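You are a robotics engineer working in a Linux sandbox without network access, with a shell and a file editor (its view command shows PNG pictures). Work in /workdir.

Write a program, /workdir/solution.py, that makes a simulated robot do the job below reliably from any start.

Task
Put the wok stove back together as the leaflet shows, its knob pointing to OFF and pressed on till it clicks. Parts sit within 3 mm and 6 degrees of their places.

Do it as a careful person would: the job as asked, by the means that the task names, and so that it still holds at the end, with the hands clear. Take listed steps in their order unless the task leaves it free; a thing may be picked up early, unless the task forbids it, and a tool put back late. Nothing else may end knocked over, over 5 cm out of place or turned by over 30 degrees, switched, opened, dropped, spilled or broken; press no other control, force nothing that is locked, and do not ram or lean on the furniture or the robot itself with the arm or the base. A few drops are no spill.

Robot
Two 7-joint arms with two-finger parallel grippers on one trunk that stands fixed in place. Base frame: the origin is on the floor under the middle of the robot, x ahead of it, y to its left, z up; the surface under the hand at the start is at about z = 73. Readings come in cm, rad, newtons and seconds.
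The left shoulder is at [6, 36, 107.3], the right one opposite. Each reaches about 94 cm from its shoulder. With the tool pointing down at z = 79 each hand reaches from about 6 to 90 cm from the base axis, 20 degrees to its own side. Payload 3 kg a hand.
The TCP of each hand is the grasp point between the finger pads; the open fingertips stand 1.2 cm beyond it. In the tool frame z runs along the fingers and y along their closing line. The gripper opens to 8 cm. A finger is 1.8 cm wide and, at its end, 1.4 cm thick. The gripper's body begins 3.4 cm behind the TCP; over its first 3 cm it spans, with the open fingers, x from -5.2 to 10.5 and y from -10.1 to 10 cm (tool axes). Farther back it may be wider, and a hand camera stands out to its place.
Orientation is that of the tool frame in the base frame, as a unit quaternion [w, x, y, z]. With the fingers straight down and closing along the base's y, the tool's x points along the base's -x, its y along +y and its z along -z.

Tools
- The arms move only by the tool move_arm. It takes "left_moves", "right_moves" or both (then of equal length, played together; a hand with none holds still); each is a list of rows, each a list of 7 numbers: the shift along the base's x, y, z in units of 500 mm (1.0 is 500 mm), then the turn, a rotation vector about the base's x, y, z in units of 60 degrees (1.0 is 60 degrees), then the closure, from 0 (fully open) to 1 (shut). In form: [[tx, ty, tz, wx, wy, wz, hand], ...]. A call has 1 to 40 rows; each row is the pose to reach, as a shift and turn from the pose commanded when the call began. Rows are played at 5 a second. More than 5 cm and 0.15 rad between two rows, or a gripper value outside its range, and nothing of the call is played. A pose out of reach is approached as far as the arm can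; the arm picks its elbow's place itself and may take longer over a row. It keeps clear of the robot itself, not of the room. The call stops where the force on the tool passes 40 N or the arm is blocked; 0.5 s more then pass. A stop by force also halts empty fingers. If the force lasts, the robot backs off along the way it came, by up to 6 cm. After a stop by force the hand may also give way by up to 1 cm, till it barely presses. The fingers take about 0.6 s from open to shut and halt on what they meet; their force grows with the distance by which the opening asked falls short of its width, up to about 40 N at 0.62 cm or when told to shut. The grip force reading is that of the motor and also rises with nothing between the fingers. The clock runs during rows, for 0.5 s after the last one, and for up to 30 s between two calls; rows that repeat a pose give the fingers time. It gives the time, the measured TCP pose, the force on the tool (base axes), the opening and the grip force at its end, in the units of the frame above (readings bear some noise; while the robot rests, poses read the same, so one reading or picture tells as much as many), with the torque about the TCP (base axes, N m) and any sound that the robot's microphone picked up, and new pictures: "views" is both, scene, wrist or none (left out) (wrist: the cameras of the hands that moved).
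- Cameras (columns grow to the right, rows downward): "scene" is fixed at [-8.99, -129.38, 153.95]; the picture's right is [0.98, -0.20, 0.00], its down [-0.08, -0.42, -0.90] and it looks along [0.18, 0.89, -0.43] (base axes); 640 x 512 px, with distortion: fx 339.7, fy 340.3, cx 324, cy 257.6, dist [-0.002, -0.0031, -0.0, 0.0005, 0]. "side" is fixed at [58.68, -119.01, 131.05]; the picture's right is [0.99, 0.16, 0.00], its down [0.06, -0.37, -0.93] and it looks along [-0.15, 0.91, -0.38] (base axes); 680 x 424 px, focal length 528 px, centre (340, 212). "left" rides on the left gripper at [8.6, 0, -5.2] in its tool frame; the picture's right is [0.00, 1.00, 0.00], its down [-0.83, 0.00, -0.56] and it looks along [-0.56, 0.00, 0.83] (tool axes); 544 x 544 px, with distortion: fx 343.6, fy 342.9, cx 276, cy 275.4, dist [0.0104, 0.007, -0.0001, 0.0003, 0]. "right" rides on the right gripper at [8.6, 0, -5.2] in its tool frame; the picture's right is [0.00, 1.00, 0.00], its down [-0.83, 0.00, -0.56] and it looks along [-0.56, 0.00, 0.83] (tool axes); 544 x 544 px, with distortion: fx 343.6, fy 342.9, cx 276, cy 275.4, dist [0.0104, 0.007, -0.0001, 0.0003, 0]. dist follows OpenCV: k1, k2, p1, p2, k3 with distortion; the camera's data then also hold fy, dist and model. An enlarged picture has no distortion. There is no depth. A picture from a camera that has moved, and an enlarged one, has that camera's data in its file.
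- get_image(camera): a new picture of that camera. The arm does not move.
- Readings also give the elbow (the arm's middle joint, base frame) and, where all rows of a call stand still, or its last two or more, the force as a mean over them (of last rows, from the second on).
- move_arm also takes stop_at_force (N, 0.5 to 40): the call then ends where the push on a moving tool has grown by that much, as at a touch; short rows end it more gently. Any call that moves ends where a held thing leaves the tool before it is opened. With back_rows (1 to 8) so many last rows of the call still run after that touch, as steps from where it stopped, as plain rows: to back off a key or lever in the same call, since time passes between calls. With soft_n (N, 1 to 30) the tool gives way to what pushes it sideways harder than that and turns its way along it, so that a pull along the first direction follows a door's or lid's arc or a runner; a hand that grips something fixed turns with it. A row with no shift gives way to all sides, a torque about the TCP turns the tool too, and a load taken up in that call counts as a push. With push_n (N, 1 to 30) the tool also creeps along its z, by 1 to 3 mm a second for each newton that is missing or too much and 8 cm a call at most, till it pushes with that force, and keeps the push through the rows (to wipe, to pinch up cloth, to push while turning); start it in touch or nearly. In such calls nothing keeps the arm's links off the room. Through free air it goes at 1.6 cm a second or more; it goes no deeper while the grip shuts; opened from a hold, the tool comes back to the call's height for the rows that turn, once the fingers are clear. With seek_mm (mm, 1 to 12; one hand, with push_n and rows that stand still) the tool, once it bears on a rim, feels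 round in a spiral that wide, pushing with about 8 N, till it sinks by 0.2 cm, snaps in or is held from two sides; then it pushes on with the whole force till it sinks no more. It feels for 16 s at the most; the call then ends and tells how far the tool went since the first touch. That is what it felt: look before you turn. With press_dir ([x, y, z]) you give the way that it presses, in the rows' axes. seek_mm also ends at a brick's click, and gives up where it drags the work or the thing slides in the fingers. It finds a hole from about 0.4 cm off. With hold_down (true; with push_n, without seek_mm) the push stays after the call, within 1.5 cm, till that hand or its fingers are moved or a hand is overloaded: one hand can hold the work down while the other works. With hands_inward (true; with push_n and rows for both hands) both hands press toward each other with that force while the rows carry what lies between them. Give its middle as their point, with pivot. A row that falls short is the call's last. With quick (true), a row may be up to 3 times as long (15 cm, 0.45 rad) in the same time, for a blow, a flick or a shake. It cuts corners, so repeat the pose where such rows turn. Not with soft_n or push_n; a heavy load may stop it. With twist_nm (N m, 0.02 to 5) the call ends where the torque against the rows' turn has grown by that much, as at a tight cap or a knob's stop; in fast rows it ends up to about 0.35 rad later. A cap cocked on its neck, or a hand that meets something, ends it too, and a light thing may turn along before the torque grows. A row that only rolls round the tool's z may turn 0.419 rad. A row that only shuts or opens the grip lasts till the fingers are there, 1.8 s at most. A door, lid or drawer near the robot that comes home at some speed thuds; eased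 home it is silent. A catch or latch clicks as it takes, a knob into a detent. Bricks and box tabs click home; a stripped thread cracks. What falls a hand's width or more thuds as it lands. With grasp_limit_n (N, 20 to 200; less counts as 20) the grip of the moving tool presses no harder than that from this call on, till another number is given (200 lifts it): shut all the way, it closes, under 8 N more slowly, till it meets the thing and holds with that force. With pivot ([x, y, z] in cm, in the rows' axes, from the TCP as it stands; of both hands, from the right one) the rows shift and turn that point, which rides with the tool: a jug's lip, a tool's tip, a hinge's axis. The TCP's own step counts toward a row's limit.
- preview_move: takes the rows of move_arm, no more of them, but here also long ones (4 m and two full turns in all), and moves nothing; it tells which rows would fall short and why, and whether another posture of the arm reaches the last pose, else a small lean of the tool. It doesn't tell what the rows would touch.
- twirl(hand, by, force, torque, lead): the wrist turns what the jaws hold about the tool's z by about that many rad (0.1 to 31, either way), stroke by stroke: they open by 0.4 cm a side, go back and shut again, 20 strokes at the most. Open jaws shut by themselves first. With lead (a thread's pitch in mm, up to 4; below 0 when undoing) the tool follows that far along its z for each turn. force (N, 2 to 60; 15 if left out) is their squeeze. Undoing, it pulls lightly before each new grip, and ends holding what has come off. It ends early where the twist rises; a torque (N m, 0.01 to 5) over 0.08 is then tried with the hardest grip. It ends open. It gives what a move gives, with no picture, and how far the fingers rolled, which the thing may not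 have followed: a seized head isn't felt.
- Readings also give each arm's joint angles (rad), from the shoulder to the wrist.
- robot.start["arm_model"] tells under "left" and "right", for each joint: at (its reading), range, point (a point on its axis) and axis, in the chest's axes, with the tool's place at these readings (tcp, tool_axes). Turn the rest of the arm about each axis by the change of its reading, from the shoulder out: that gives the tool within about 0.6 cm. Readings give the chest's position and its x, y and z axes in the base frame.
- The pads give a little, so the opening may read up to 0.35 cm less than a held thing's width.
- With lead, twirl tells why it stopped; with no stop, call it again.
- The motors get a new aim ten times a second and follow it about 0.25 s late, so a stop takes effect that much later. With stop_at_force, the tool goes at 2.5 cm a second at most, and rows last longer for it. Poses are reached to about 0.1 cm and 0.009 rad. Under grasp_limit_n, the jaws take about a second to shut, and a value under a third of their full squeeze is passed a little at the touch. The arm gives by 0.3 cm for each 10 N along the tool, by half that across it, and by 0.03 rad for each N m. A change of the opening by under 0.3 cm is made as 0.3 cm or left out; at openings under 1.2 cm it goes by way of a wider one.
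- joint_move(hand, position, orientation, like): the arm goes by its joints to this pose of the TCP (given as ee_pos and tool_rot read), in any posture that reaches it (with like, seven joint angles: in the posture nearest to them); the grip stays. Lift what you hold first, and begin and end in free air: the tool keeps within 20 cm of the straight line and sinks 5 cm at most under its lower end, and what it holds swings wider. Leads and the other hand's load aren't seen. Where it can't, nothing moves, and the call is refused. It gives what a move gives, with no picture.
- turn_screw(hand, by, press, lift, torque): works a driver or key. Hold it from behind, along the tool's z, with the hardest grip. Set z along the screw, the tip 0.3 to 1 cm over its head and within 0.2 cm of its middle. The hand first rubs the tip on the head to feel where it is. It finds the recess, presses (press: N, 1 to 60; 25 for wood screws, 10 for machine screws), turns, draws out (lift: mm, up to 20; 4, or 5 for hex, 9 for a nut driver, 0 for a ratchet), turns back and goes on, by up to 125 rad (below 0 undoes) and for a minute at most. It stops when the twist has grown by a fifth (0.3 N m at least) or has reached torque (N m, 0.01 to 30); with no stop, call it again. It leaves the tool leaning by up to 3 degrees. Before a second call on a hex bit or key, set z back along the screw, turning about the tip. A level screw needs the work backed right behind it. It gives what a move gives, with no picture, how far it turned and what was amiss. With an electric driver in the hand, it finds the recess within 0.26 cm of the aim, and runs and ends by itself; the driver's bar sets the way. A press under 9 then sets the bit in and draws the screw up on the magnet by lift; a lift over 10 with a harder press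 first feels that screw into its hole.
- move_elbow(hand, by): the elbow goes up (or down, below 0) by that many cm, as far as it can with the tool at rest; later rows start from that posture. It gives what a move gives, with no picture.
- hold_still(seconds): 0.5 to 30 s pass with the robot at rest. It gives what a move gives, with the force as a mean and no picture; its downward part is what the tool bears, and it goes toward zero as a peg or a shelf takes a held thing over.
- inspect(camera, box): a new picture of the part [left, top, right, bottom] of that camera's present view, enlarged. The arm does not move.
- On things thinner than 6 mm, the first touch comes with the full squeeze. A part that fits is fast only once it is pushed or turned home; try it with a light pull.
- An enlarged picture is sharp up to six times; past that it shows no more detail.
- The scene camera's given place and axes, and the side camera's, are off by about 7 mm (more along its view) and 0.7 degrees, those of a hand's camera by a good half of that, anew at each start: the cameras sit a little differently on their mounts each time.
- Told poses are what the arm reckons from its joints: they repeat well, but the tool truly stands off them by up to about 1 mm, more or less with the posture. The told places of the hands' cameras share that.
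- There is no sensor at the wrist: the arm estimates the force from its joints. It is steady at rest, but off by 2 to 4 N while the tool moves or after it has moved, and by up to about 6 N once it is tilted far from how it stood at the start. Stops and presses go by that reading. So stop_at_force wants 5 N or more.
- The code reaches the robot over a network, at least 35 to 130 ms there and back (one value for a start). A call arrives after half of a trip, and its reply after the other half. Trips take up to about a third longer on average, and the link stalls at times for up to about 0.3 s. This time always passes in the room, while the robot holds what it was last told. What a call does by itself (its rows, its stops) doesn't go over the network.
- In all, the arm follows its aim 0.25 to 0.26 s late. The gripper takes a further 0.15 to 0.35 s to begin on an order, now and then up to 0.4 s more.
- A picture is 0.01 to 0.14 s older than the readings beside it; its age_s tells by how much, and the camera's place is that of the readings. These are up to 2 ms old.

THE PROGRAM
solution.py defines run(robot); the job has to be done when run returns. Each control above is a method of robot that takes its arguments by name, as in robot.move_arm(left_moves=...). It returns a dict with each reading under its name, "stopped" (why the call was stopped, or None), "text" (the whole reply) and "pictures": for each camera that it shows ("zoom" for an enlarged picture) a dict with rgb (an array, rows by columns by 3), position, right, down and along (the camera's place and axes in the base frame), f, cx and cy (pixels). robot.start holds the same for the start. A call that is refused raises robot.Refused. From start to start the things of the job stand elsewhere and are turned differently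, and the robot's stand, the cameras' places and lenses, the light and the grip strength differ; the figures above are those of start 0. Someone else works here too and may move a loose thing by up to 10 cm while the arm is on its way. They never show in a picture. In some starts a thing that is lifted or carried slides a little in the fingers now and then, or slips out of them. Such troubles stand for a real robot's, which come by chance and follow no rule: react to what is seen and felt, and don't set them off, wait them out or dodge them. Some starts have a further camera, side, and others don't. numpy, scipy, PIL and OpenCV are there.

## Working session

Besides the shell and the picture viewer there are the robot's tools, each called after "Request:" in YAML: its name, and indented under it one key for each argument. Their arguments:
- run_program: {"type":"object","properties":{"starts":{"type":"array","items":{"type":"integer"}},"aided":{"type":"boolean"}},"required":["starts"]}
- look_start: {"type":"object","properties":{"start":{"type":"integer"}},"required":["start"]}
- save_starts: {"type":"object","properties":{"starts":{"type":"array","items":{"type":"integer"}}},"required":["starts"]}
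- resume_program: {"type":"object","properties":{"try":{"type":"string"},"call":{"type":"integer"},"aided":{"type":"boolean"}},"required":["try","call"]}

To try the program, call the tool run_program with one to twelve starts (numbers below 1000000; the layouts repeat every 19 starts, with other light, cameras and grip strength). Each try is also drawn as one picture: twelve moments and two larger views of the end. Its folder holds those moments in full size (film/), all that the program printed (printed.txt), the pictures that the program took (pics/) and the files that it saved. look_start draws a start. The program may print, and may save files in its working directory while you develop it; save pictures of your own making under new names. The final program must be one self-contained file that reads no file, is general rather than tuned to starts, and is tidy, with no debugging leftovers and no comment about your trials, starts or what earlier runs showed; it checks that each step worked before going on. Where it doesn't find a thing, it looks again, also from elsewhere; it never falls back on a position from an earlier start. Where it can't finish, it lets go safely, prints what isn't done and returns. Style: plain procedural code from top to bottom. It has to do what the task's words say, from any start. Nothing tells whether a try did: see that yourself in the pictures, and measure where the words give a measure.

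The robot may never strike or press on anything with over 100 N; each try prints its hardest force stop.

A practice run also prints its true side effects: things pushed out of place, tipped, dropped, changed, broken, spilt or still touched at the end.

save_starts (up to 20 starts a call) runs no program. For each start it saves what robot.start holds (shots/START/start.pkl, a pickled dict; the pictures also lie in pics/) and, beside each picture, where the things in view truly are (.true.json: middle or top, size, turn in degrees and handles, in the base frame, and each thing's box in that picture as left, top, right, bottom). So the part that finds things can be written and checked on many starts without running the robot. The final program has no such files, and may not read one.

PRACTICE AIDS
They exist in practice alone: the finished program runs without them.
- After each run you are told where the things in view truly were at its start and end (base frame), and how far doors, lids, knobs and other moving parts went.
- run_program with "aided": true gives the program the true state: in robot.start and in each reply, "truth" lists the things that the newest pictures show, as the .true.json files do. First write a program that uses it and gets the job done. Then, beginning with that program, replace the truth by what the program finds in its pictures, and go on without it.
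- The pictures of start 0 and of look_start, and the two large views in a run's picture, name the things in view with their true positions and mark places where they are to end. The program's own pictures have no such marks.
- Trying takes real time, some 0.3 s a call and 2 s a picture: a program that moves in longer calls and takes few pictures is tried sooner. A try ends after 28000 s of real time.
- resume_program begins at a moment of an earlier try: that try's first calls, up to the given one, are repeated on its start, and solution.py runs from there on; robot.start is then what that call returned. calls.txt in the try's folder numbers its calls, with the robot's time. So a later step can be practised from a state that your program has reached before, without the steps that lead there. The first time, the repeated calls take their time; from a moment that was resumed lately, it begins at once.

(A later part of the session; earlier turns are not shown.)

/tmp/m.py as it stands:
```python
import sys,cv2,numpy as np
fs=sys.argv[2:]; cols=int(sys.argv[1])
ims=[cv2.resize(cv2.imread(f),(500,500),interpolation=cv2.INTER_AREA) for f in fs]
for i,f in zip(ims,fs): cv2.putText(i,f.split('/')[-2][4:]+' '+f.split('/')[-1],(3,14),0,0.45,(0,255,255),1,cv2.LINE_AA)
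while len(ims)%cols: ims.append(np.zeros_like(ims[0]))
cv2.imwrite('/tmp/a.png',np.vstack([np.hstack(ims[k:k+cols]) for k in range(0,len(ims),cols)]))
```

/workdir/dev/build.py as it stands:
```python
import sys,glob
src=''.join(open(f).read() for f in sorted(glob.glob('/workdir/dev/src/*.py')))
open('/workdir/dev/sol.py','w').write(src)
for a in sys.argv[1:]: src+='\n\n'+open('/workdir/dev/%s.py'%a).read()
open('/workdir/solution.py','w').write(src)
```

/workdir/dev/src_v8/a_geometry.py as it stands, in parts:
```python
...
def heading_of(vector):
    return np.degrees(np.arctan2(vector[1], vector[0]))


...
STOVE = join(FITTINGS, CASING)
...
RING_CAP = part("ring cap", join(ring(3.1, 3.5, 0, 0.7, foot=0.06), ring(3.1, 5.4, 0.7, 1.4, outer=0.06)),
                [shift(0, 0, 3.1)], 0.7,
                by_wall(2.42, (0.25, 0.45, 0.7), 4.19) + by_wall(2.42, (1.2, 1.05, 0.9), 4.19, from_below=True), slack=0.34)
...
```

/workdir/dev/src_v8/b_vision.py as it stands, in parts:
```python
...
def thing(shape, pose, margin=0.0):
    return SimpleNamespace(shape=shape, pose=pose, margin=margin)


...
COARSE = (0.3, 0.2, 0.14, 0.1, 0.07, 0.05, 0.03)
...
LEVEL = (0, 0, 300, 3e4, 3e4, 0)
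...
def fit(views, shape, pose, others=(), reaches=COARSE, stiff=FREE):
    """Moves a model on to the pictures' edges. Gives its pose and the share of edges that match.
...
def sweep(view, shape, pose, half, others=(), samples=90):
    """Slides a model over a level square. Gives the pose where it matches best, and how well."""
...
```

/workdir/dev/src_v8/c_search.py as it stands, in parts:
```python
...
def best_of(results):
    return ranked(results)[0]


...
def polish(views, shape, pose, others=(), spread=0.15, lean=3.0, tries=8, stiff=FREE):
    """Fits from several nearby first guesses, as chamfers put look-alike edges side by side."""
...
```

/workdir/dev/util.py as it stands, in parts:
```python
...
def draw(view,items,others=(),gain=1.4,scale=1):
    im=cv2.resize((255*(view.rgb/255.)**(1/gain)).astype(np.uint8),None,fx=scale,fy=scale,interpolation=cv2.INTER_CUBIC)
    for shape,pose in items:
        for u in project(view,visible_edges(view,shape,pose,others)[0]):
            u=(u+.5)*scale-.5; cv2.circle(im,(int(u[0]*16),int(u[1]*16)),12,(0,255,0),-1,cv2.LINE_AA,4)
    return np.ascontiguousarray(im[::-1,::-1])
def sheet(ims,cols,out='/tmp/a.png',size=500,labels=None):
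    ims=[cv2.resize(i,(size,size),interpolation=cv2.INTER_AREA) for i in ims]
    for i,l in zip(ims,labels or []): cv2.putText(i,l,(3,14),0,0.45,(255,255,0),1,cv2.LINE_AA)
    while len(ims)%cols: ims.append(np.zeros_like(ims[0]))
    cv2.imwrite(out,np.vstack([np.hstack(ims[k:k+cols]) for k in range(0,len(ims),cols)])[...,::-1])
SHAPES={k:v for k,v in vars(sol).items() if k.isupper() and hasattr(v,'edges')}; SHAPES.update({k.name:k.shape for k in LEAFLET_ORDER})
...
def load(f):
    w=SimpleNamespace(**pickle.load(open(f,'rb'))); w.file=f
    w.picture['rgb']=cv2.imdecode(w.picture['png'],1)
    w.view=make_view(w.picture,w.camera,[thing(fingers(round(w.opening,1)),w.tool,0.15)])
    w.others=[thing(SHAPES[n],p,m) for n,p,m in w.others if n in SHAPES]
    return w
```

```bash
cd /workdir && python3 dev/odd.py 046 | cut -c1-170; ls runs/046_start102 | grep -v '^[dv][0-9]'
```

```text
== 046_start100 layout 5 [565 1043s] cpu 170
   [237 418s] STOP row 4 (left hand): the held thing left the tool; the commanded pose is now the measured one {'left': [0.4, -0.2, -0.2]}
   [237 418s] DROPPED at [58.69  5.26 87.03] t157.3 h179.1 picked at [58.69  5.2  75.28]
   [242 428s]   measure centre cap [0.52, 0.51, 0.62] OK [53.6   4.93 74.38] t179.1 h-84.1 moved [0.29 0.12 2.44] 169.4deg
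   [244 436s] END rummage centre cap [  58.69    5.26 -170.    -30.  ] [53.62  4.93 74.59] t179.8 h-84.2 7s
   [244 436s] plan centre cap None
   [250 459s] plan centre cap None
   [257 480s] END stand_on_board False
   [259 485s] plan centre cap None
   [263 497s] plan centre cap None
   [272 514s] END hand_over left
   [273 519s] STOP row 17 (left hand): the held thing left the tool; the commanded pose is now the measured one {'right': [0.4, 1.4, 0.6]}
   [273 519s] SOUND heard thud
   [275 526s] END unwind None
   [276 531s] DROPPED at [79.7  24.24 86.51] t156.0 h29.2 picked at [ 40.84 -40.46 107.68]
   [280 536s]   measure centre cap [0.18, 0.2, 0.2] NO [70.84 32.89 76.21] t149.8 h-170.9 moved [-0.9   0.55  0.93] 168.2deg
   [281 536s]   measure centre cap [0.31, 0.39, 0.32] NO [72.8  10.03 86.57] t86.8 h35.5 moved [-1.49  1.02  0.22] 31.0deg
   [282 536s]   measure centre cap [0.3, 0.31, 0.31] NO [72.32  9.33 81.8 ] t98.6 h61.9 moved [ 1.2   0.05 -0.91] 158.2deg
   [283 536s]   measure centre cap [0.28, 0.35, 0.16] NO [87.36  7.9  80.09] t32.8 h-29.6 moved [ 1.67 -1.71 -0.14] 16.3deg
   [283 536s] END rummage centre cap [  79.7    24.24 -170.    -30.  ] None 6s
   [287 550s]   measure centre cap [0.23, 0.33, 0.33] NO [84.34  8.72 83.23] t85.0 h33.4 moved [-1.04 -0.74  0.43] 32.6deg
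   [288 550s]   measure centre cap [0.33, 0.4, 0.17] NO [82.22  7.07 83.26] t59.9 h49.0 moved [-0.15 -0.32 -0.09] 4.6deg
   [289 550s]   measure centre cap [0.34, 0.4, 0.21] NO [80.57  8.88 86.04] t65.5 h51.0 moved [-0.27 -0.2  -0.07] 4.1deg
   [290 550s]   measure centre cap [0.22, 0.25, 0.26] NO [84.27 12.54 86.59] t127.6 h75.3 moved [0.81 1.53 0.72] 175.0deg
   [290 550s] END rummage centre cap [ 79.7   24.24 -20.   -15.  ] None 7s
   [290 550s] survey (80, 12, -170, -35)
   [294 563s]   measure centre cap [0.54, 0.52, 0.78] OK [57.62 -9.45 74.42] t179.4 h-1.4 moved [-0.14 -0.34  1.34] 179.4deg
   [296 566s] plan centre cap None
   [302 592s] plan centre cap None
   [309 612s] END stand_on_board False
   [312 618s] plan centre cap None
   [316 630s] plan centre cap None
   [325 648s] END hand_over left
   [330 666s] STOP row 20 (left hand): force {'left': [-2.1, -2.2, 1.1]}
   [334 672s] END stand_on_board True
   [334 672s] END set_aside None
   [340 684s] NOT SEATED ring cap [ 0.29 -0.05 -0.2 ] t0.2 h-3.4
   [343 687s] END check_rings None
   [357 717s] SHORT left  row 11 (row 11: joint 1 at its end (1 is at the shoulder); short by 0.5 cm and 0.0 rad)
   [358 717s] SHORT left  row 1 (row 1: joint 1 at its end (1 is at the shoulder); short by 1.0 cm and 0.0 rad)
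   [359 723s] END unwind None
   [395 770s] NOT SEATED ring cap [ 0.35 -0.04 -0.29] t0.4 h-3.4
   [398 773s] END check_rings None
   [398 773s] plan wok support left w1.0 cost 11.3 yaw -0 lean 30 [-2.    0.    7.99] reach 24.9 (2.0s)
   [403 787s] plan wok support left w1.0 cost 11.3 yaw -0 lean 30 [-2.    0.    7.99] reach 25.0 (1.8s)
   [430 828s] plan wok support left w5.6 cost 9.7 yaw -89 lean 20 [-1.2   0.    7.14] reach 16.9 (1.3s)
   [434 836s] plan wok support left w5.6 cost 9.4 yaw -90 lean 20 [-1.2   0.    7.14] reach 16.9 (1.2s)
   [533 993s] OPENING CHANGED 3.78 3.62 [ 62.37 -25.2   78.26] t179.4 h-179.1
   [537 1004s]   measure gas knob [0.88] OK [66.21  2.89 83.56] t0.1 h88.7 moved [-0.05 -0.03 -1.2 ] 0.2deg
   [559 1032s] NOT SEATED ring cap [ 0.24 -0.03 -0.19] t0.1 h-0.1
   [562 1035s] END check_rings None
== 046_start101 layout 6 [460 753s] cpu 78
   [172 291s] STOP row 5 (right hand): the held thing left the tool; the commanded pose is now the measured one {'right': [-1.0, 0.0, 0.5]}
   [172 291s] DROPPED at [ 66.03 -25.74  90.17] t179.8 h-133.8 picked at [ 65.72 -27.74  75.69]
   [177 299s]   measure ring cap [0.79, 0.4] OK [ 65.73 -27.06  74.07] t0.3 h52.1 moved [ 0.05  0.03 -0.19] 6.0deg
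   [179 309s] END rummage ring cap [ 66.03 -25.74 170.   -30.  ] [ 65.76 -27.03  74.14] t0.5 h52.2 9s
   [285 474s] END check_rings None
   [342 566s] STOP row 8 (left hand): force {'left': [-2.8, 1.1, 0.4]}
   [343 569s] STOP row 5 (left hand): it sank and bears again, or is held from two sides; the commanded pose is now the measured one {'left': [-0.4, 1.0, 0.7]}
   [437 720s] STOP row 8 (right hand): force {'right': [0.6, -0.6, 0.7]}
   [457 745s] END check_rings None
== 046_start102 layout 7 [349 811s] cpu 350
   Not done: the ring cap could not be brought into its seat. Still to go on: ring cap, wok support, wok support, wok support, wok support, gas knob
   [85 151s]   measure drip pan [0.62] OK [74.81  3.48 84.28] t3.0 h-4.8 moved [ 0.58  0.28 -0.62] 2.9deg
   [203 328s] STOP row 3 (right hand): the held thing left the tool; the commanded pose is now the measured one {'right': [0.6, 0.5, -0.3]}
   [203 328s] DROPPED at [ 71.32 -17.52  87.95] t179.9 h-104.8 picked at [ 71.34 -17.44  76.  ]
   [208 336s]   measure burner crown [0.76, 0.78] OK [ 71.42 -17.43  74.19] t0.2 h-70.1 moved [ 0.05 -0.02 -1.31] 177.8deg
   [210 343s] END rummage burner crown [ 71.32 -17.52 170.   -30.  ] [ 71.43 -17.47  74.14] t0.4 h-70.0 6s
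   [286 448s] NOT SEATED ring cap [ 0.19 -0.22 -0.06] t0.2 h-2.3
   [289 450s] NOT SEATED ring cap [ 0.14 -0.25 -0.  ] t0.5 h-1.0
   [292 455s] NOT SEATED ring cap [ 0.17 -0.23 -0.03] t0.1 h-1.0
   [292 455s] END check_rings None
   [292 455s] plan ring cap None
   [292 455s] END make_room None
   [300 501s] END rummage ring cap [  74.36    2.87 -170.    -30.  ] [74.36  2.94 84.45] t0.6 h-31.7 20s
   [300 501s] plan ring cap None
   [300 501s] END make_room None
   [305 534s] END rummage ring cap [  74.36    2.94 -170.    -30.  ] [74.37  2.93 84.47] t0.6 h-63.8 19s
   [305 534s] plan ring cap None
   [305 534s] END make_room None
   [310 567s] END rummage ring cap [  74.37    2.93 -170.    -30.  ] [74.37  2.91 84.5 ] t0.7 h-31.8 18s
   [310 567s] plan ring cap None
   [310 567s] END make_room None
   [315 601s] END rummage ring cap [  74.37    2.91 -170.    -30.  ] [74.37  2.93 84.43] t0.6 h-0.1 19s
   [315 601s] plan ring cap None
   [315 601s] END make_room None
   [320 630s] END rummage ring cap [  74.37    2.93 -170.    -30.  ] [74.36  2.93 84.44] t0.7 h-0.1 16s
   [320 630s] plan ring cap None
   [320 630s] END make_room None
   [325 660s] END rummage ring cap [  74.36    2.93 -170.    -30.  ] [74.37  2.95 84.46] t0.9 h137.2 16s
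   [325 660s] plan ring cap None
   [325 660s] END make_room None
   [330 690s] END rummage ring cap [  74.37    2.95 -170.    -30.  ] [74.37  2.94 84.49] t0.7 h-0.0 17s
   [330 690s] plan ring cap None
   [330 690s] END make_room None
   [333 704s]   measure ring cap [0.67, 0.65, 0.38] OK [74.32  2.92 84.37] t1.8 h37.9 moved [ 0.11 -0.01 -0.08] 11.3deg
   [335 723s] END rummage ring cap [  74.37    2.94 -170.    -30.  ] [74.38  2.92 84.47] t0.6 h37.6 19s
   [335 723s] plan ring cap None
   [335 723s] END make_room None
   [340 760s] END rummage ring cap [  74.38    2.92 -170.    -30.  ] [74.37  2.93 84.48] t0.9 h52.4 20s
   [340 760s] plan ring cap None
   [340 760s] END make_room None
   [343 774s]   measure ring cap [0.66, 0.65, 0.42] OK [74.36  2.91 84.38] t1.4 h58.3 moved [-0.02  0.01 -0.12] 3.2deg
   [345 791s] END rummage ring cap [  74.37    2.93 -170.    -30.  ] [74.38  2.94 84.46] t0.7 h58.1 16s
   [345 791s] plan ring cap None
   [345 791s] END make_room None
   !! no snap
== 046_start103 layout 8 [421 650s] cpu 61
   [83 152s]   measure drip pan [0.73] OK [68.14 -2.19 84.86] t0.6 h0.3 moved [-0.86 -0.06  0.01] 0.7deg
   [264 408s] END check_rings None
   [418 642s] END check_rings None
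== 046_start104 layout 9 [419 657s] cpu 56
   [256 404s] END check_rings None
   [397 625s]   stove 0.55 [69.15  8.15 81.25] t0.0 h0.1 moved [ 0.05  0.05 -0.  ]
   [416 649s] END check_rings None
== 046_start105 layout 10 [426 676s] cpu 64
   [243 393s] STOP row 6 (right hand): force {'right': [-0.1, 0.0, 0.6]}
   [244 397s] STOP row 5 (right hand): it sank and bears again, or is held from two sides; the commanded pose is now the measured one {'right': [0.0, 0.9, 1.7]}
   [265 422s] END check_rings None
   [423 668s] END check_rings None
== 046_start106 layout 11 [470 804s] cpu 98
   [268 423s] END check_rings None
   [357 563s] survey (64, -1, 0, -15)
   [363 576s]   measure wok support [0.28, 0.28] NO [ 84.45 -36.28  73.06] t0.0 h0.7 moved [-0.   -0.38  0.  ] 0.0deg
   [363 576s] survey (80, -12, 170, -35)
   [367 584s]   measure wok support [0.14, 0.16] NO [ 93.44 -44.57  73.06] t0.0 h-0.3 moved [-0.2   0.15 -0.  ] 0.0deg
   [368 584s]   measure wok support [0.44, 0.54] NO [ 93.67 -12.31  73.06] t0.0 h0.2 moved [-0.73 -0.07  0.  ] 0.0deg
   [369 584s]   measure wok support [0.25, 0.39] NO [74.75 -5.52 74.26] t0.0 h-3.5 moved [-0.61  0.58 -0.  ] 0.0deg
   [369 584s] survey (80, 12, -170, -35)
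   [374 603s] survey (66, -22, 0, -15)
   [379 616s]   measure wok support [0.12, 0.22] NO [ 85.76 -36.32  73.05] t0.0 h0.3 moved [ 0.53  1.63 -0.  ] 0.0deg
   [379 616s] survey (66, 22, 0, -15)
   [414 676s] plan gas knob right w3.8 cost 9.8 yaw 19 lean 40 [0.  0.  2.2] reach 21.4 (11.0s)
   [426 726s] STOP row 15 (right hand): the held thing left the tool; the commanded pose is now the measured one {'right': [-0.9, -1.1, 1.0]}
   [426 726s] SOUND heard thud
   [426 726s] DROPPED at [52.31 -9.42 94.16] t130.3 h-92.9 picked at [ 48.27 -28.06  75.69]
   [431 733s]   measure gas knob [0.89, 0.67] OK [ 51.46 -11.95  74.07] t1.8 h24.0 moved [ 0.04  0.09 -0.39] 4.2deg
   [433 738s] END rummage gas knob [ 52.31  -9.42 170.   -30.  ] [ 51.53 -11.93  74.1 ] t0.3 h24.0 4s
   [467 795s] END check_rings None
== 046_start107 layout 12 [424 688s] cpu 68
   [259 423s] END check_rings None
   [421 680s] END check_rings None
== 046_start96 layout 1 [487 787s] cpu 85
   [82 147s] STOP row 5 (left hand): the held thing left the tool; the commanded pose is now the measured one {'left': [1.7, -0.1, -0.6]}
   [82 147s] DROPPED at [79.14 40.98 86.56] t179.8 h179.3 picked at [79.99 45.95 75.95]
   [89 168s] END rummage drip pan [  79.14   40.98 -170.    -30.  ] [79.42 38.08 74.05] t0.4 h157.3 12s
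   [153 272s]   measure flame ring [0.11, 0.16] NO [ 84.18 -30.18  74.15] t2.5 h0.4 moved [ 1.36  0.36 -0.02] 2.6deg
   [153 272s] PICK FAILED flame ring None
   [153 272s] survey (72, -45, 60, -15)
   [293 480s] END check_rings None
   [305 506s] STOP row 6 (left hand): the held thing left the tool; the commanded pose is now the measured one {'left': [0.6, -2.8, -1.6]}
   [305 506s] DROPPED at [64.71 22.33 84.73] t150.2 h179.9 picked at [64.78 22.35 82.22]
   [305 506s] survey (66, 22, 0, -15)
   [320 532s] STOP row 3 (left hand): the held thing left the tool; the commanded pose is now the measured one {'left': [-0.9, -3.6, 0.0]}
   [320 532s] DROPPED at [64.7  22.46 91.86] t150.0 h179.7 picked at [64.74 22.43 82.26]
   [320 532s] survey (66, 22, 0, -15)
   [484 779s] END check_rings None
== 046_start97 layout 2 [415 663s] cpu 75
   [256 404s] END check_rings None
   [412 655s] END check_rings None
== 046_start98 layout 3 [446 734s] cpu 77
   [202 337s]   measure burner crown [0.04, 0.11] NO [ 67.61 -20.6   74.63] t1.5 h0.2 moved [0.16 1.11 0.46] 1.3deg
   [202 337s] PICK FAILED burner crown None
   [202 337s] survey (66, -22, 0, -15)
   [286 476s] END check_rings None
   [420 698s]   stove 0.44 [69.09 -2.01 81.23] t0.0 h0.1 moved [-0.15 -0.02 -0.  ]
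   [424 702s]   stove 0.53 [69.14 -1.99 81.23] t0.0 h-0.1 moved [-0.1  0.  -0. ]
   [443 726s] END check_rings None
== 046_start99 layout 4 [502 832s] cpu 88
   [114 201s]   stove 0.50 [69.08 -1.9  81.16] t0.0 h-0.3 moved [-0.06  0.09  0.  ]
   [118 204s]   stove 0.48 [69.23 -1.97 81.16] t0.0 h-0.1 moved [ 0.15 -0.06  0.  ]
   [206 327s] survey (64, -1, 0, -15)
   [209 331s]   measure burner crown [0.79] OK [86.93 -3.74 73.14] t1.0 h0.2 moved [ 0.88 -0.05 -1.02] 1.0deg
   [211 334s] plan burner crown None
   [211 334s] plan wok support left w1.0 cost 12.4 yaw -180 lean 40 [-2.   0.   8.5] reach 35.4 (4.3s)
   [217 354s] plan wok support left w1.0 cost 11.2 yaw -180 lean 40 [-2.   0.   8.5] reach 35.4 (4.1s)
   [238 404s] END hook_and_drag None
   [253 431s] END set_aside None
   [253 431s] END drag_out None
   [253 431s] END make_room None
   [253 431s] plan burner crown left w4.1 cost 15.9 yaw -180 lean 30 [0.   0.   2.07] reach 3.1 (1.2s)
   [253 431s] plan burner crown left w4.1 cost 16.4 yaw -180 lean 30 [0.   0.   2.07] reach 3.1 (1.4s)
   [256 439s] plan burner crown left w4.1 cost 16.6 yaw -180 lean 30 [-0.    0.    2.07] reach 2.9 (1.3s)
   [299 512s]   stove 0.49 [69.18 -1.92 81.16] t0.0 h-0.1 moved [-0.03  0.1   0.  ]
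   [303 516s]   stove 0.51 [69.12 -1.91 81.16] t0.0 h-0.3 moved [-0.09  0.11  0.  ]
   [309 524s] STOP row 6 (right hand): force {'right': [-1.5, 0.4, -0.5]}
   [310 535s] STOP row 5 (right hand): it sank and bears again, or is held from two sides; the commanded pose is now the measured one {'right': [-1.8, -0.5, -2.0]}
   [334 560s] END check_rings None
   [484 798s] STOP row 7 (right hand): force {'right': [-1.7, 2.2, -2.8]}
   [485 807s] STOP row 5 (right hand): it sank and bears again, or is held from two sides; the commanded pose is now the measured one {'right': [-2.1, 0.1, -0.6]}
   [499 824s] END check_rings None
calls.txt
film
film.png
log.txt
pics
printed.txt
solution.py
```

```bash
cd /workdir && python3 dev/build.py >/dev/null && cat > dev/t31.py <<'E'
from util import *
import sys
d=sys.argv[1]
fs=sorted(glob.glob(d+'/v*_stove.pkl')+glob.glob(d+'/v*_burner_crown.pkl')+glob.glob(d+'/v*_centre_cap.pkl')+glob.glob(d+'/v*_ring_cap.pkl'))
stove=None; ims=[];lab=[]
for f in fs:
    n=int(f.split('/')[-1][1:4])
    w=load(f)
    if w.name=='stove': stove=w.pose
    if not int(sys.argv[2])<=n<=int(sys.argv[3]) or stove is None: continue
    if np.linalg.norm((w.pose-stove)[:2,3])>2: continue
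    others=[o for o in w.others if o.shape is not RING_CAP.shape]
    if w.name in('burner crown','centre cap'): others.append(thing(SHAPES[w.name],w.pose,0.1))
    P,s=polish([w.view],RING_CAP.shape,stove@RING_CAP.seats[0],others,stiff=LEVEL)
    print(n,w.name,'held' if w.held else '',P[:3,3],'rel',(P-stove)[:3,3],'%.2f'%s,'tool',(w.tool-stove)[:3,3])
    ims.append(draw(w.view,[(RING_CAP.shape,P)],others)); lab.append('%d %s'%(n,w.name))
sheet(ims[:12],4,size=400,labels=lab)
E
cd dev && OMP_NUM_THREADS=1 python3 t31.py ../runs/046_start102 190 292
```

```text
192 ring cap  [74.21  3.04 84.39] rel [ 0.08 -0.01  3.1 ] 0.81 tool [-2.98  2.98 11.41]Traceback (most recent call last):
  File "/workdir/dev/t31.py", line 11, in <module>
    if np.linalg.norm((w.pose-stove)[:2,3])>2: continue
                       ~~~~~~^~~~~~
TypeError: unsupported operand type(s) for -: 'NoneType' and 'float'
```

View /tmp/a.png

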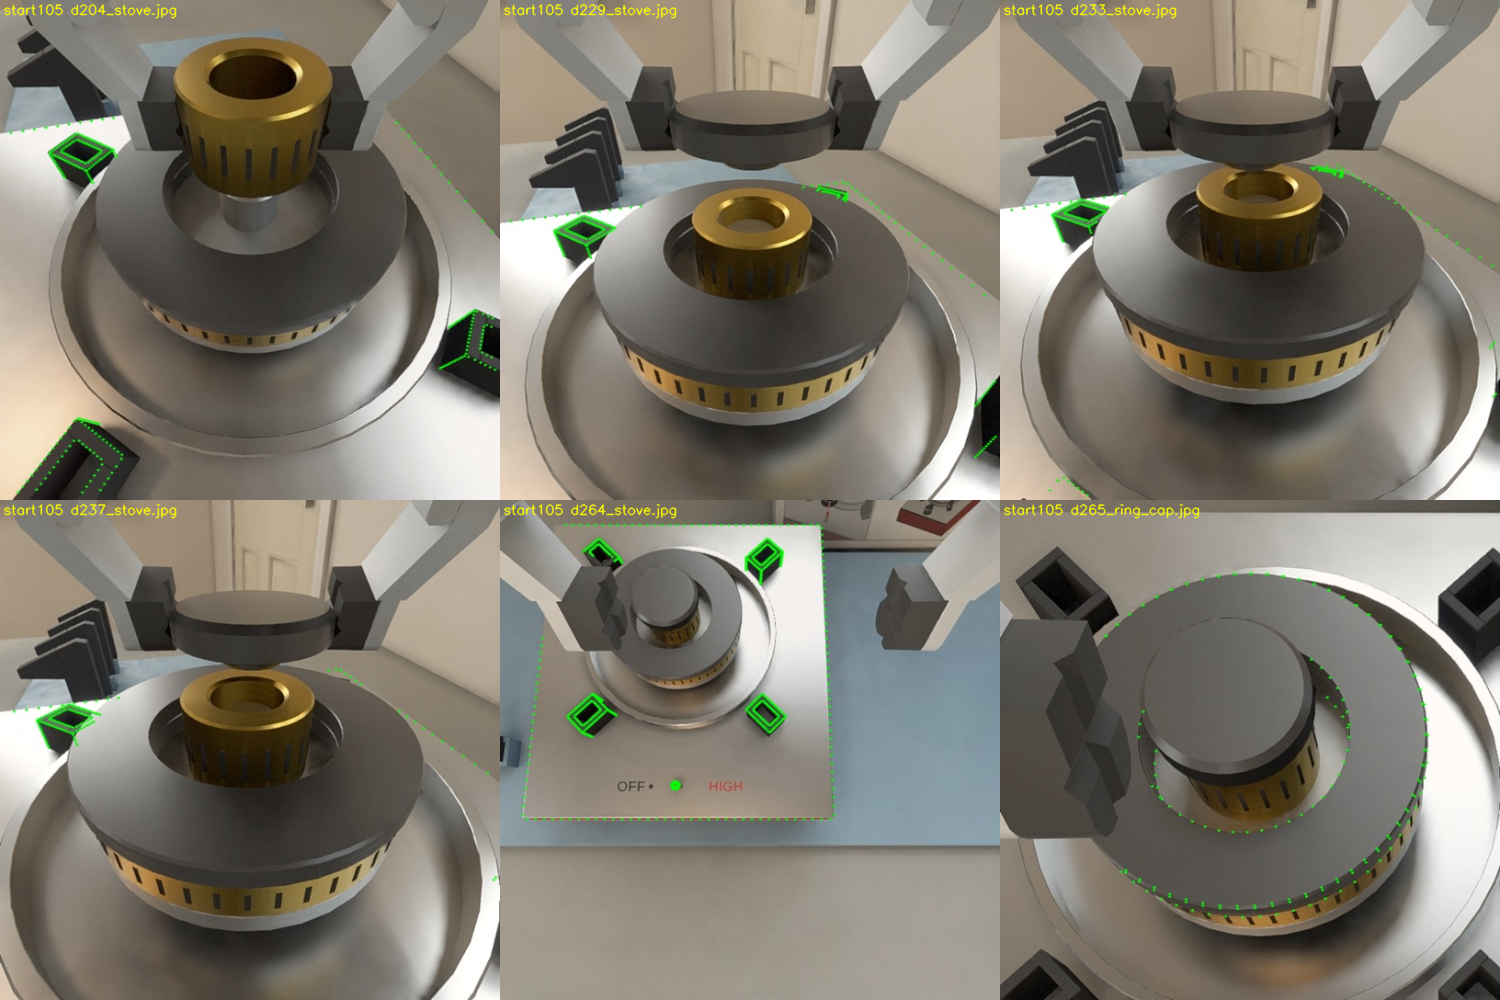

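```bash
cd /workdir/dev && sed -i 's/or stove is None: continue/or stove is None or w.pose is None: continue/' t31.py && OMP_NUM_THREADS=1 python3 t31.py ../runs/046_start102 190 292
```

```text
192 ring cap  [74.21  3.04 84.39] rel [ 0.08 -0.01  3.1 ] 0.81 tool [-2.98  2.98 11.41]
223 burner crown held [74.19  3.04 84.39] rel [ 0.06 -0.01  3.1 ] 0.75 tool [0.02 0.01 8.58]
224 stove held [74.19  3.04 84.39] rel [ 0.05 -0.02  3.1 ] 0.70 tool [0.   0.   8.58]
227 burner crown held [74.17  3.04 84.39] rel [ 0.02 -0.02  3.1 ] 0.78 tool [-0.05  0.05  7.53]
228 stove held [74.16  3.04 84.39] rel [ 0.04 -0.01  3.1 ] 0.73 tool [-0.02  0.06  7.53]
239 burner crown  [74.17  3.06 84.39] rel [0.05 0.01 3.1 ] 0.81 tool [-0.06  0.04 12.78]
252 centre cap held [74.16  3.06 84.39] rel [0.04 0.01 3.1 ] 0.72 tool [0.01 0.05 9.3 ]
253 stove held [74.16  3.04 84.39] rel [ 0.04 -0.04  3.1 ] 0.60 tool [0.01 0.02 9.3 ]
256 centre cap held [74.16  3.07 84.39] rel [ 0.04 -0.01  3.1 ] 0.73 tool [-0.02  0.    8.25]
257 stove held [74.17  3.06 84.39] rel [ 0.05 -0.03  3.1 ] 0.56 tool [-0.02 -0.01  8.25]
282 centre cap  [74.22  2.84 84.39] rel [ 0.1  -0.24  3.1 ] 0.74 tool [-0.03 -0.02 13.54]
285 stove  [74.37  2.85 84.39] rel [ 0.16 -0.22  3.1 ] 0.70 tool [-8.6  -5.78 18.62]
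286 ring cap  [74.35  2.83 84.39] rel [ 0.15 -0.23  3.1 ] 0.73 tool [-8.6  -5.78 18.62]
288 stove  [74.37  2.79 84.39] rel [ 0.15 -0.24  3.1 ] 0.73 tool [-4.6  -4.27 18.61]
289 ring cap  [74.37  2.78 84.39] rel [ 0.14 -0.25  3.1 ] 0.69 tool [-4.6  -4.27 18.61]
291 stove  [74.35  2.87 84.38] rel [ 0.16 -0.23  3.1 ] 0.71 tool [-6.55 -3.84 18.65]
292 ring cap  [74.34  2.86 84.38] rel [ 0.16 -0.24  3.1 ] 0.74 tool [-6.55 -3.84 18.65]
```

View /tmp/a.png

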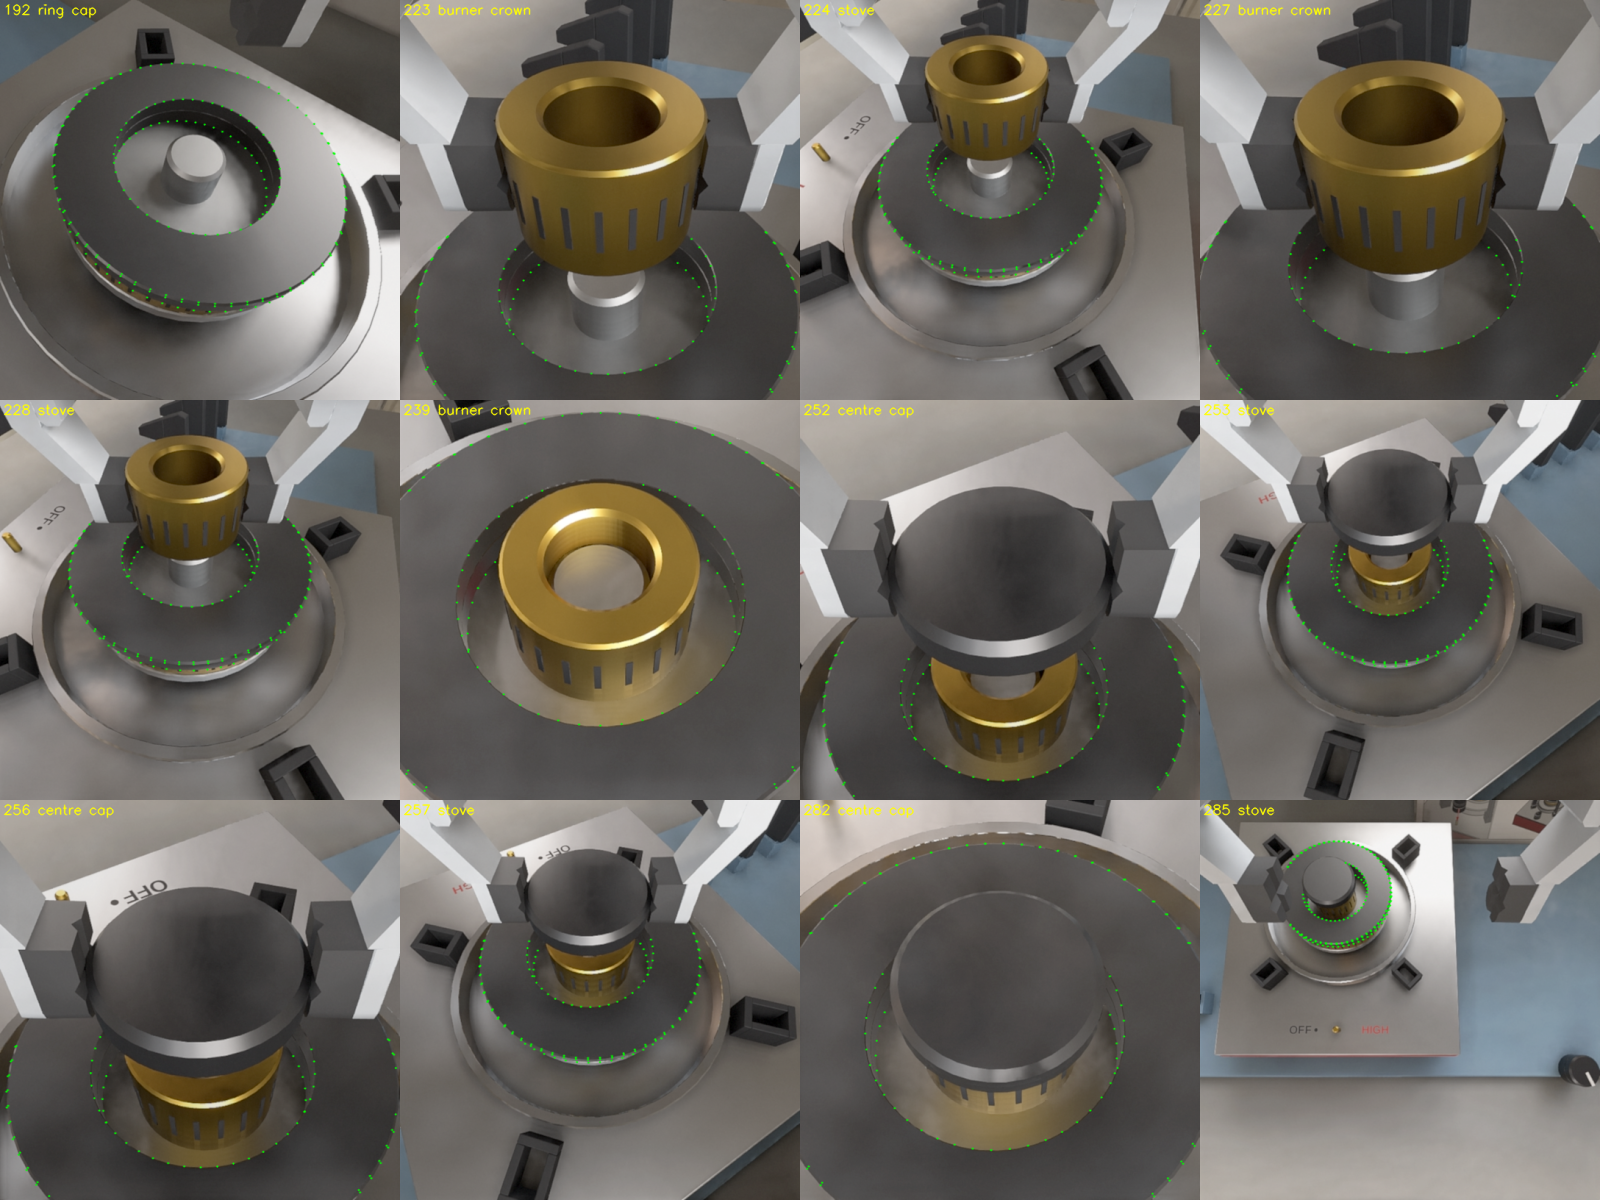

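```bash
cd /workdir && for d in runs/04[56]*; do echo -n "$(basename $d): "; grep -E "SEATED (ring cap|centre cap|burner base|flame|drip)" $d/log.txt | sed -E 's/.*SEATED ([a-z]+) ([a-z]+) \[([^]]*)\].*/\1[\3]/' | tr -s ' ' | tr '\n' ' ' | cut -c1-230; echo; done; sed -n 255,283p runs/046_start102/calls.txt | cut -c1-200
```

```text
045_start95: drip[-0.04 0.01 0. ] burner[ 0.03 -0.02 -0.03] flame[ 0.02 -0.01 -0.02] ring[-0.01 -0.04 -0.03] centre[-0.02 -0.02 0.02] ring[-0.07 -0.03 -0.04] ring[-0.02 -0.02 -0.06] 

046_start100: drip[ 0.07 -0.05 0.01] burner[-0.04 0.11 -0.12] flame[ 0.01 -0. -0.1 ] ring[ 0.13 -0.03 -0.1 ] ring[ 0.29 -0.05 -0.2 ] ring[ 0.17 -0.09 -0.09] centre[-0.01 -0.04 0.03] ring[ 0.35 -0.04 -0.29] ring[ 0.2 -0.09 -0.14] ring[ 0.24 -0.0

046_start101: drip[ 0.09 0.01 -0.03] burner[-0.02 -0.04 -0.01] flame[ 0.02 -0.05 -0. ] ring[0.06 0.04 0. ] centre[ 0.03 -0.03 0.01] ring[ 0.07 0.07 -0.03] ring[ 0.08 0.07 -0.04] 

046_start102: drip[-0.07 0.01 0.05] burner[-0.03 0.01 0.01] flame[0.01 0.04 0.02] ring[ 0.09 -0. -0.02] centre[-0.03 -0.04 0.01] ring[ 0.19 -0.22 -0.06] ring[ 0.14 -0.25 -0. ] ring[ 0.17 -0.23 -0.03] 

046_start103: drip[0.01 0.06 0.03] burner[0.09 0.01 0.01] flame[0.02 0.12 0.02] ring[0.01 0.09 0.02] centre[ 0.11 -0. 0.04] ring[-0. 0.09 -0.01] ring[-0. 0.05 0. ] 

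046_start104: drip[ 0.01 -0.05 -0.02] burner[-0.07 -0.02 -0.06] flame[ 0. -0.01 -0.05] ring[ 0. 0.03 -0.03] centre[ 0.03 0.04 -0.02] ring[ 0.1 0.06 -0.03] ring[ 0.1 0.07 -0.02] 

046_start105: drip[ 0.02 0.05 -0.01] burner[ 0.04 -0. 0.05] flame[ 0.02 -0.05 0.05] ring[0.04 0.06 0.06] centre[-0.04 -0.15 0.09] ring[0.06 0.1 0.02] ring[ 0.09 0.11 -0. ] 

046_start106: drip[-0.03 0.03 0.02] burner[-0.04 0.07 -0.02] flame[ 0.03 0.01 -0.04] ring[-0. 0.01 -0.05] centre[-0.03 -0.03 -0. ] ring[-0.01 0.04 -0.02] ring[-0. 0.03 -0.03] 

046_start107: drip[-0.07 -0.02 0.07] burner[ 0.05 0.02 -0.06] flame[-0.01 -0.08 -0.04] ring[-0.01 -0.06 -0.09] centre[-0. 0.03 -0.04] ring[ 0.09 0.02 -0.1 ] ring[ 0.09 0.03 -0.1 ] 

046_start96: drip[ 0.01 -0.03 -0.1 ] burner[-0. 0.06 -0.03] flame[ 0.01 0.08 -0.05] ring[ 0.09 0.01 -0.04] centre[ 0.01 0.02 -0.03] ring[ 0.1 0. -0.02] ring[ 0.1 0.01 -0.02] 

046_start97: drip[ 0.08 -0.06 0. ] burner[ 0. -0.02 -0.11] flame[ 0.01 0.04 -0.09] ring[ 0. -0.02 -0.08] centre[ 0. -0.05 -0.05] ring[-0.03 -0.07 -0.07] ring[-0.02 -0.09 -0.06] 

046_start98: drip[-0.03 -0.06 0. ] burner[ 0.05 0. -0.1 ] flame[-0.01 -0.05 -0.1 ] ring[-0.01 0.01 -0.09] centre[-0.03 -0.01 0.02] ring[-0.02 -0.02 -0.04] ring[-0.02 0.01 -0.06] 

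046_start99: drip[0. 0.04 0.05] burner[-0.05 -0.02 0.1 ] flame[-0.05 0.06 0.12] ring[-0.01 0.04 0.08] centre[0.07 0.07 0.12] ring[-0.01 0.01 0.08] ring[-0.01 0.01 0.11] 

255 413.7 s move_arm
256 413.7 s inspect
257 414.1 s inspect
258 415.5 s move_arm
259 416.5 s move_arm
260 417.4 s move_arm
261 418.4 s move_arm
262 419.3 s move_arm
263 421.5 s move_arm
264 422.4 s move_arm
265 423.4 s move_arm
266 424.3 s move_arm
267 425.2 s move_arm
268 426.2 s move_arm
269 427.1 s move_arm
270 428.1 s move_arm
271 429.0 s move_arm
272 430.0 s move_arm
273 430.9 s move_arm
274 431.9 s move_arm
275 432.8 s move_arm
276 433.8 s move_arm
277 434.7 s move_arm
278 436.2 s move_arm
279 438.2 s move_arm
280 439.7 s move_arm
281 440.8 s move_arm
282 440.9 s inspect
283 445.8 s move_arm
```

```bash
cd /workdir/dev && OMP_NUM_THREADS=1 python3 t31.py ../runs/046_start100 200 565; cd ../runs/046_start100; python3 /tmp/m.py 3 $PWD/d340_ring_cap.jpg $PWD/d343_ring_cap.jpg $PWD/d395_ring_cap.jpg $PWD/d398_ring_cap.jpg $PWD/d559_ring_cap.jpg $PWD/d562_ring_cap.jpg
```

```text
207 burner crown held [79.03  2.79 84.39] rel [-0.06 -0.18  3.1 ] 0.39 tool [-0.01 -0.01  8.74]
208 stove held [79.09  2.83 84.39] rel [0.13 0.11 3.1 ] 0.41 tool [0.12 0.24 8.74]
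211 burner crown held [79.05  2.7  84.39] rel [ 0.09 -0.02  3.1 ] 0.36 tool [ 0.05 -0.    7.78]
212 stove held [79.14  2.78 84.39] rel [0.2 0.1 3.1] 0.38 tool [0.07 0.04 7.78]
223 burner crown  [78.97  2.69 84.39] rel [0.03 0.01 3.1 ] 0.57 tool [ 0.07  0.11 12.94]
339 stove  [79.23  2.84 84.39] rel [ 0.09 -0.06  3.1 ] 0.69 tool [-12.64  -7.62  18.61]
340 ring cap  [79.25  2.83 84.39] rel [ 0.11 -0.08  3.1 ] 0.67 tool [-12.64  -7.62  18.61]
342 stove  [79.24  2.78 84.39] rel [ 0.13 -0.13  3.1 ] 0.70 tool [-8.67 -6.32 18.65]
343 ring cap  [79.25  2.81 84.39] rel [ 0.14 -0.11  3.1 ] 0.66 tool [-8.67 -6.32 18.65]
363 centre cap held [79.31  2.78 84.39] rel [ 0.2  -0.13  3.1 ] 0.74 tool [ 0.02 -0.02  9.09]
364 stove held [79.32  2.79 84.38] rel [ 0.12 -0.11  3.1 ] 0.80 tool [-0.07 -0.01  9.09]
367 centre cap held [79.28  2.81 84.39] rel [ 0.08 -0.08  3.1 ] 0.77 tool [-0.02  0.11  8.1 ]
368 stove held [79.31  2.83 84.39] rel [ 0.12 -0.11  3.1 ] 0.78 tool [-0.01  0.07  8.1 ]
389 centre cap  [79.32  2.86 84.39] rel [ 0.14 -0.08  3.1 ] 0.76 tool [-0.07  0.12 13.4 ]
394 stove  [79.17  2.9  84.38] rel [ 0.07 -0.06  3.1 ] 0.69 tool [-12.65  -7.54  18.64]
395 ring cap  [79.21  2.88 84.38] rel [ 0.11 -0.08  3.1 ] 0.65 tool [-12.65  -7.54  18.64]
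397 stove  [79.2   2.83 84.38] rel [ 0.13 -0.12  3.1 ] 0.65 tool [-8.66 -6.32 18.62]
398 ring cap  [79.22  2.84 84.38] rel [ 0.15 -0.11  3.1 ] 0.62 tool [-8.66 -6.32 18.62]
415 stove held [79.32  2.83 84.38] rel [ 0.07 -0.1   3.1 ] 0.77 tool [ 3.6  -7.76 11.75]
419 stove held [79.32  2.84 84.38] rel [ 0.07 -0.1   3.1 ] 0.75 tool [ 3.63 -7.58 10.78]
446 stove held [79.31  2.83 84.38] rel [ 0.09 -0.11  3.1 ] 0.79 tool [ 4.43  4.31 10.88]
450 stove held [79.31  2.83 84.38] rel [ 0.1  -0.11  3.1 ] 0.77 tool [4.48 4.42 9.95]
476 stove held [79.28  2.82 84.38] rel [ 0.08 -0.13  3.1 ] 0.74 tool [-9.23 -5.19 10.73]
480 stove held [79.34  2.82 84.38] rel [ 0.12 -0.15  3.1 ] 0.72 tool [-9.31 -5.13  9.8 ]
506 stove held [79.38  2.79 84.38] rel [ 0.18 -0.16  3.1 ] 0.77 tool [-9.18  5.23 10.69]
510 stove held [79.4   2.72 84.38] rel [ 0.21 -0.2   3.1 ] 0.73 tool [-9.36  5.46  9.73]
538 stove held [79.19  2.9  84.38] rel [ 0.15 -0.2   3.1 ] 0.82 tool [-12.79  -0.18   5.11]
558 stove  [79.23  2.95 84.38] rel [ 0.14 -0.02  3.1 ] 0.65 tool [-12.63  -7.45  18.69]
559 ring cap  [79.2   2.92 84.38] rel [ 0.1  -0.05  3.1 ] 0.60 tool [-12.63  -7.45  18.69]
561 stove  [79.2   2.84 84.38] rel [ 0.11 -0.06  3.1 ] 0.64 tool [-8.76 -6.05 18.61]
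562 ring cap  [79.21  2.84 84.38] rel [ 0.12 -0.06  3.1 ] 0.63 tool [-8.76 -6.05 18.61]
```

View /tmp/a.png

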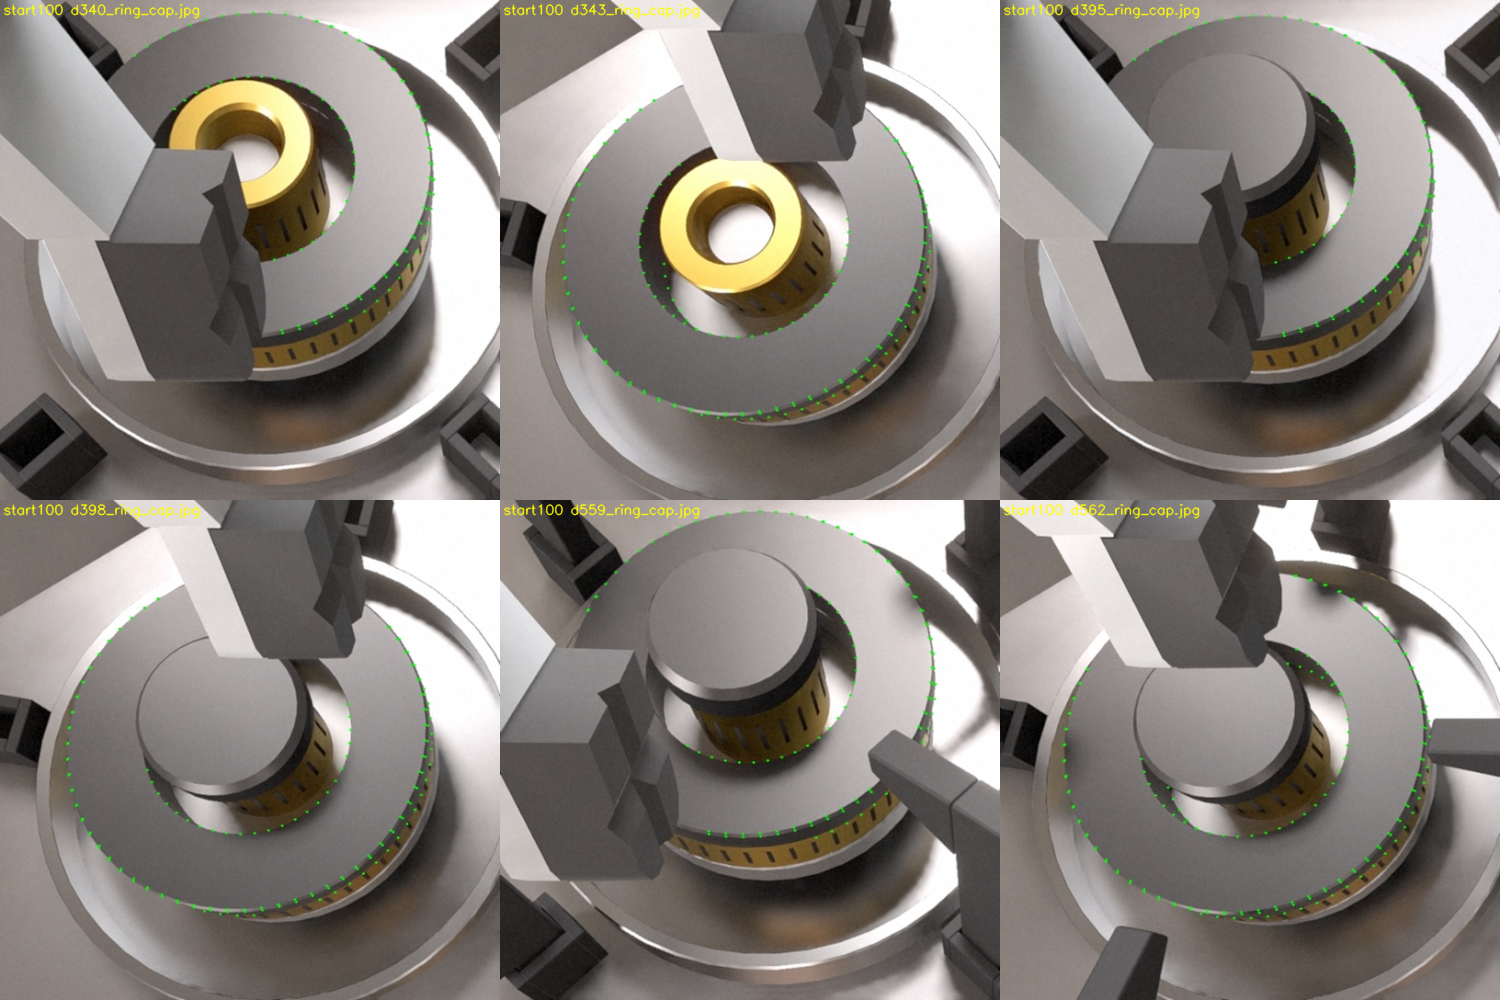

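```bash
cd /workdir/dev && python3 - <<'E'
import json,glob
t=json.load(open(glob.glob('/workdir/shots/10/pics/*scene.true.json')[0]))
print(type(t), (t if isinstance(t,list) else t.get('things',t)) and [x for x in (t if isinstance(t,list) else t['things']) if 'stove' in x['name']])
E
cat > t32.py <<'E'
from util import *
def truth(layout):
    t=json.load(open(glob.glob('/workdir/shots/%d/pics/*scene.true.json'%layout)[0]))
    t=t if isinstance(t,list) else t['things']
    s=[x for x in t if x['name'].endswith('stove')][0]
    return np.array(s.get('middle') or s.get('top'))[:2]+[1.2,0]
rows=[]
for d in sorted(glob.glob('../runs/04[56]*')):
    T=truth(int(d.split('start')[1])%19); cur=None
    for f in sorted(glob.glob(d+'/v*_stove.pkl')):
        w=load(f); others=w.others
        if cur is None: cur=w.guess
        held=[n for n,p,m in pickle.load(open(f,'rb'))['others'] if m==0.15]
        g=sweep(w.view,STOVE,cur,0.4,others,250)[0]
        P,s=best_of([fit([w.view],STOVE,first,others,COARSE,(3,3,300,3e4,3e4,3e3)) for first in (cur,g)])
        if s>0.5: cur=P
        rows.append((f,held,w.pose[:2,3]-T,heading_of(w.pose[:3,0]),P[:2,3]-T,heading_of(P[:3,0]),s))
        if np.linalg.norm((P-w.pose)[:2,3])>0.06 or s<0.55: print(f[8:],held,rows[-1][2],'%.1f'%rows[-1][3],rows[-1][4],'%.1f %.2f'%rows[-1][5:])
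for k in (2,4): print(np.percentile([np.linalg.norm(r[k]) for r in rows],[50,90,99,100]),np.percentile([abs(r[k+1]) for r in rows],[50,90,99,100]))
E
OMP_NUM_THREADS=1 timeout 550 python3 t32.py
```

```text
<class 'dict'> [{'name': 'wok stove', 'centre': [72.9, 3.0, 78.6], 'size': [26.0, 29.2, 8.8], 'yaw': -90.0, 'tilt': 0, 'foot_top_z': [74.2, 83.0], 'box': [396, 281, 472, 353]}]Traceback (most recent call last):
  File "/workdir/dev/t32.py", line 9, in <module>
    T=truth(int(d.split('start')[1])%19); cur=None
  File "/workdir/dev/t32.py", line 6, in truth
    return np.array(s.get('middle') or s.get('top'))[:2]+[1.2,0]
           ~~~~~~~~~~~~~~~~~~~~~~~~~~~~~~~~~~~~~~~~~^^^^
IndexError: too many indices for array: array is 0-dimensional, but 1 were indexed
```

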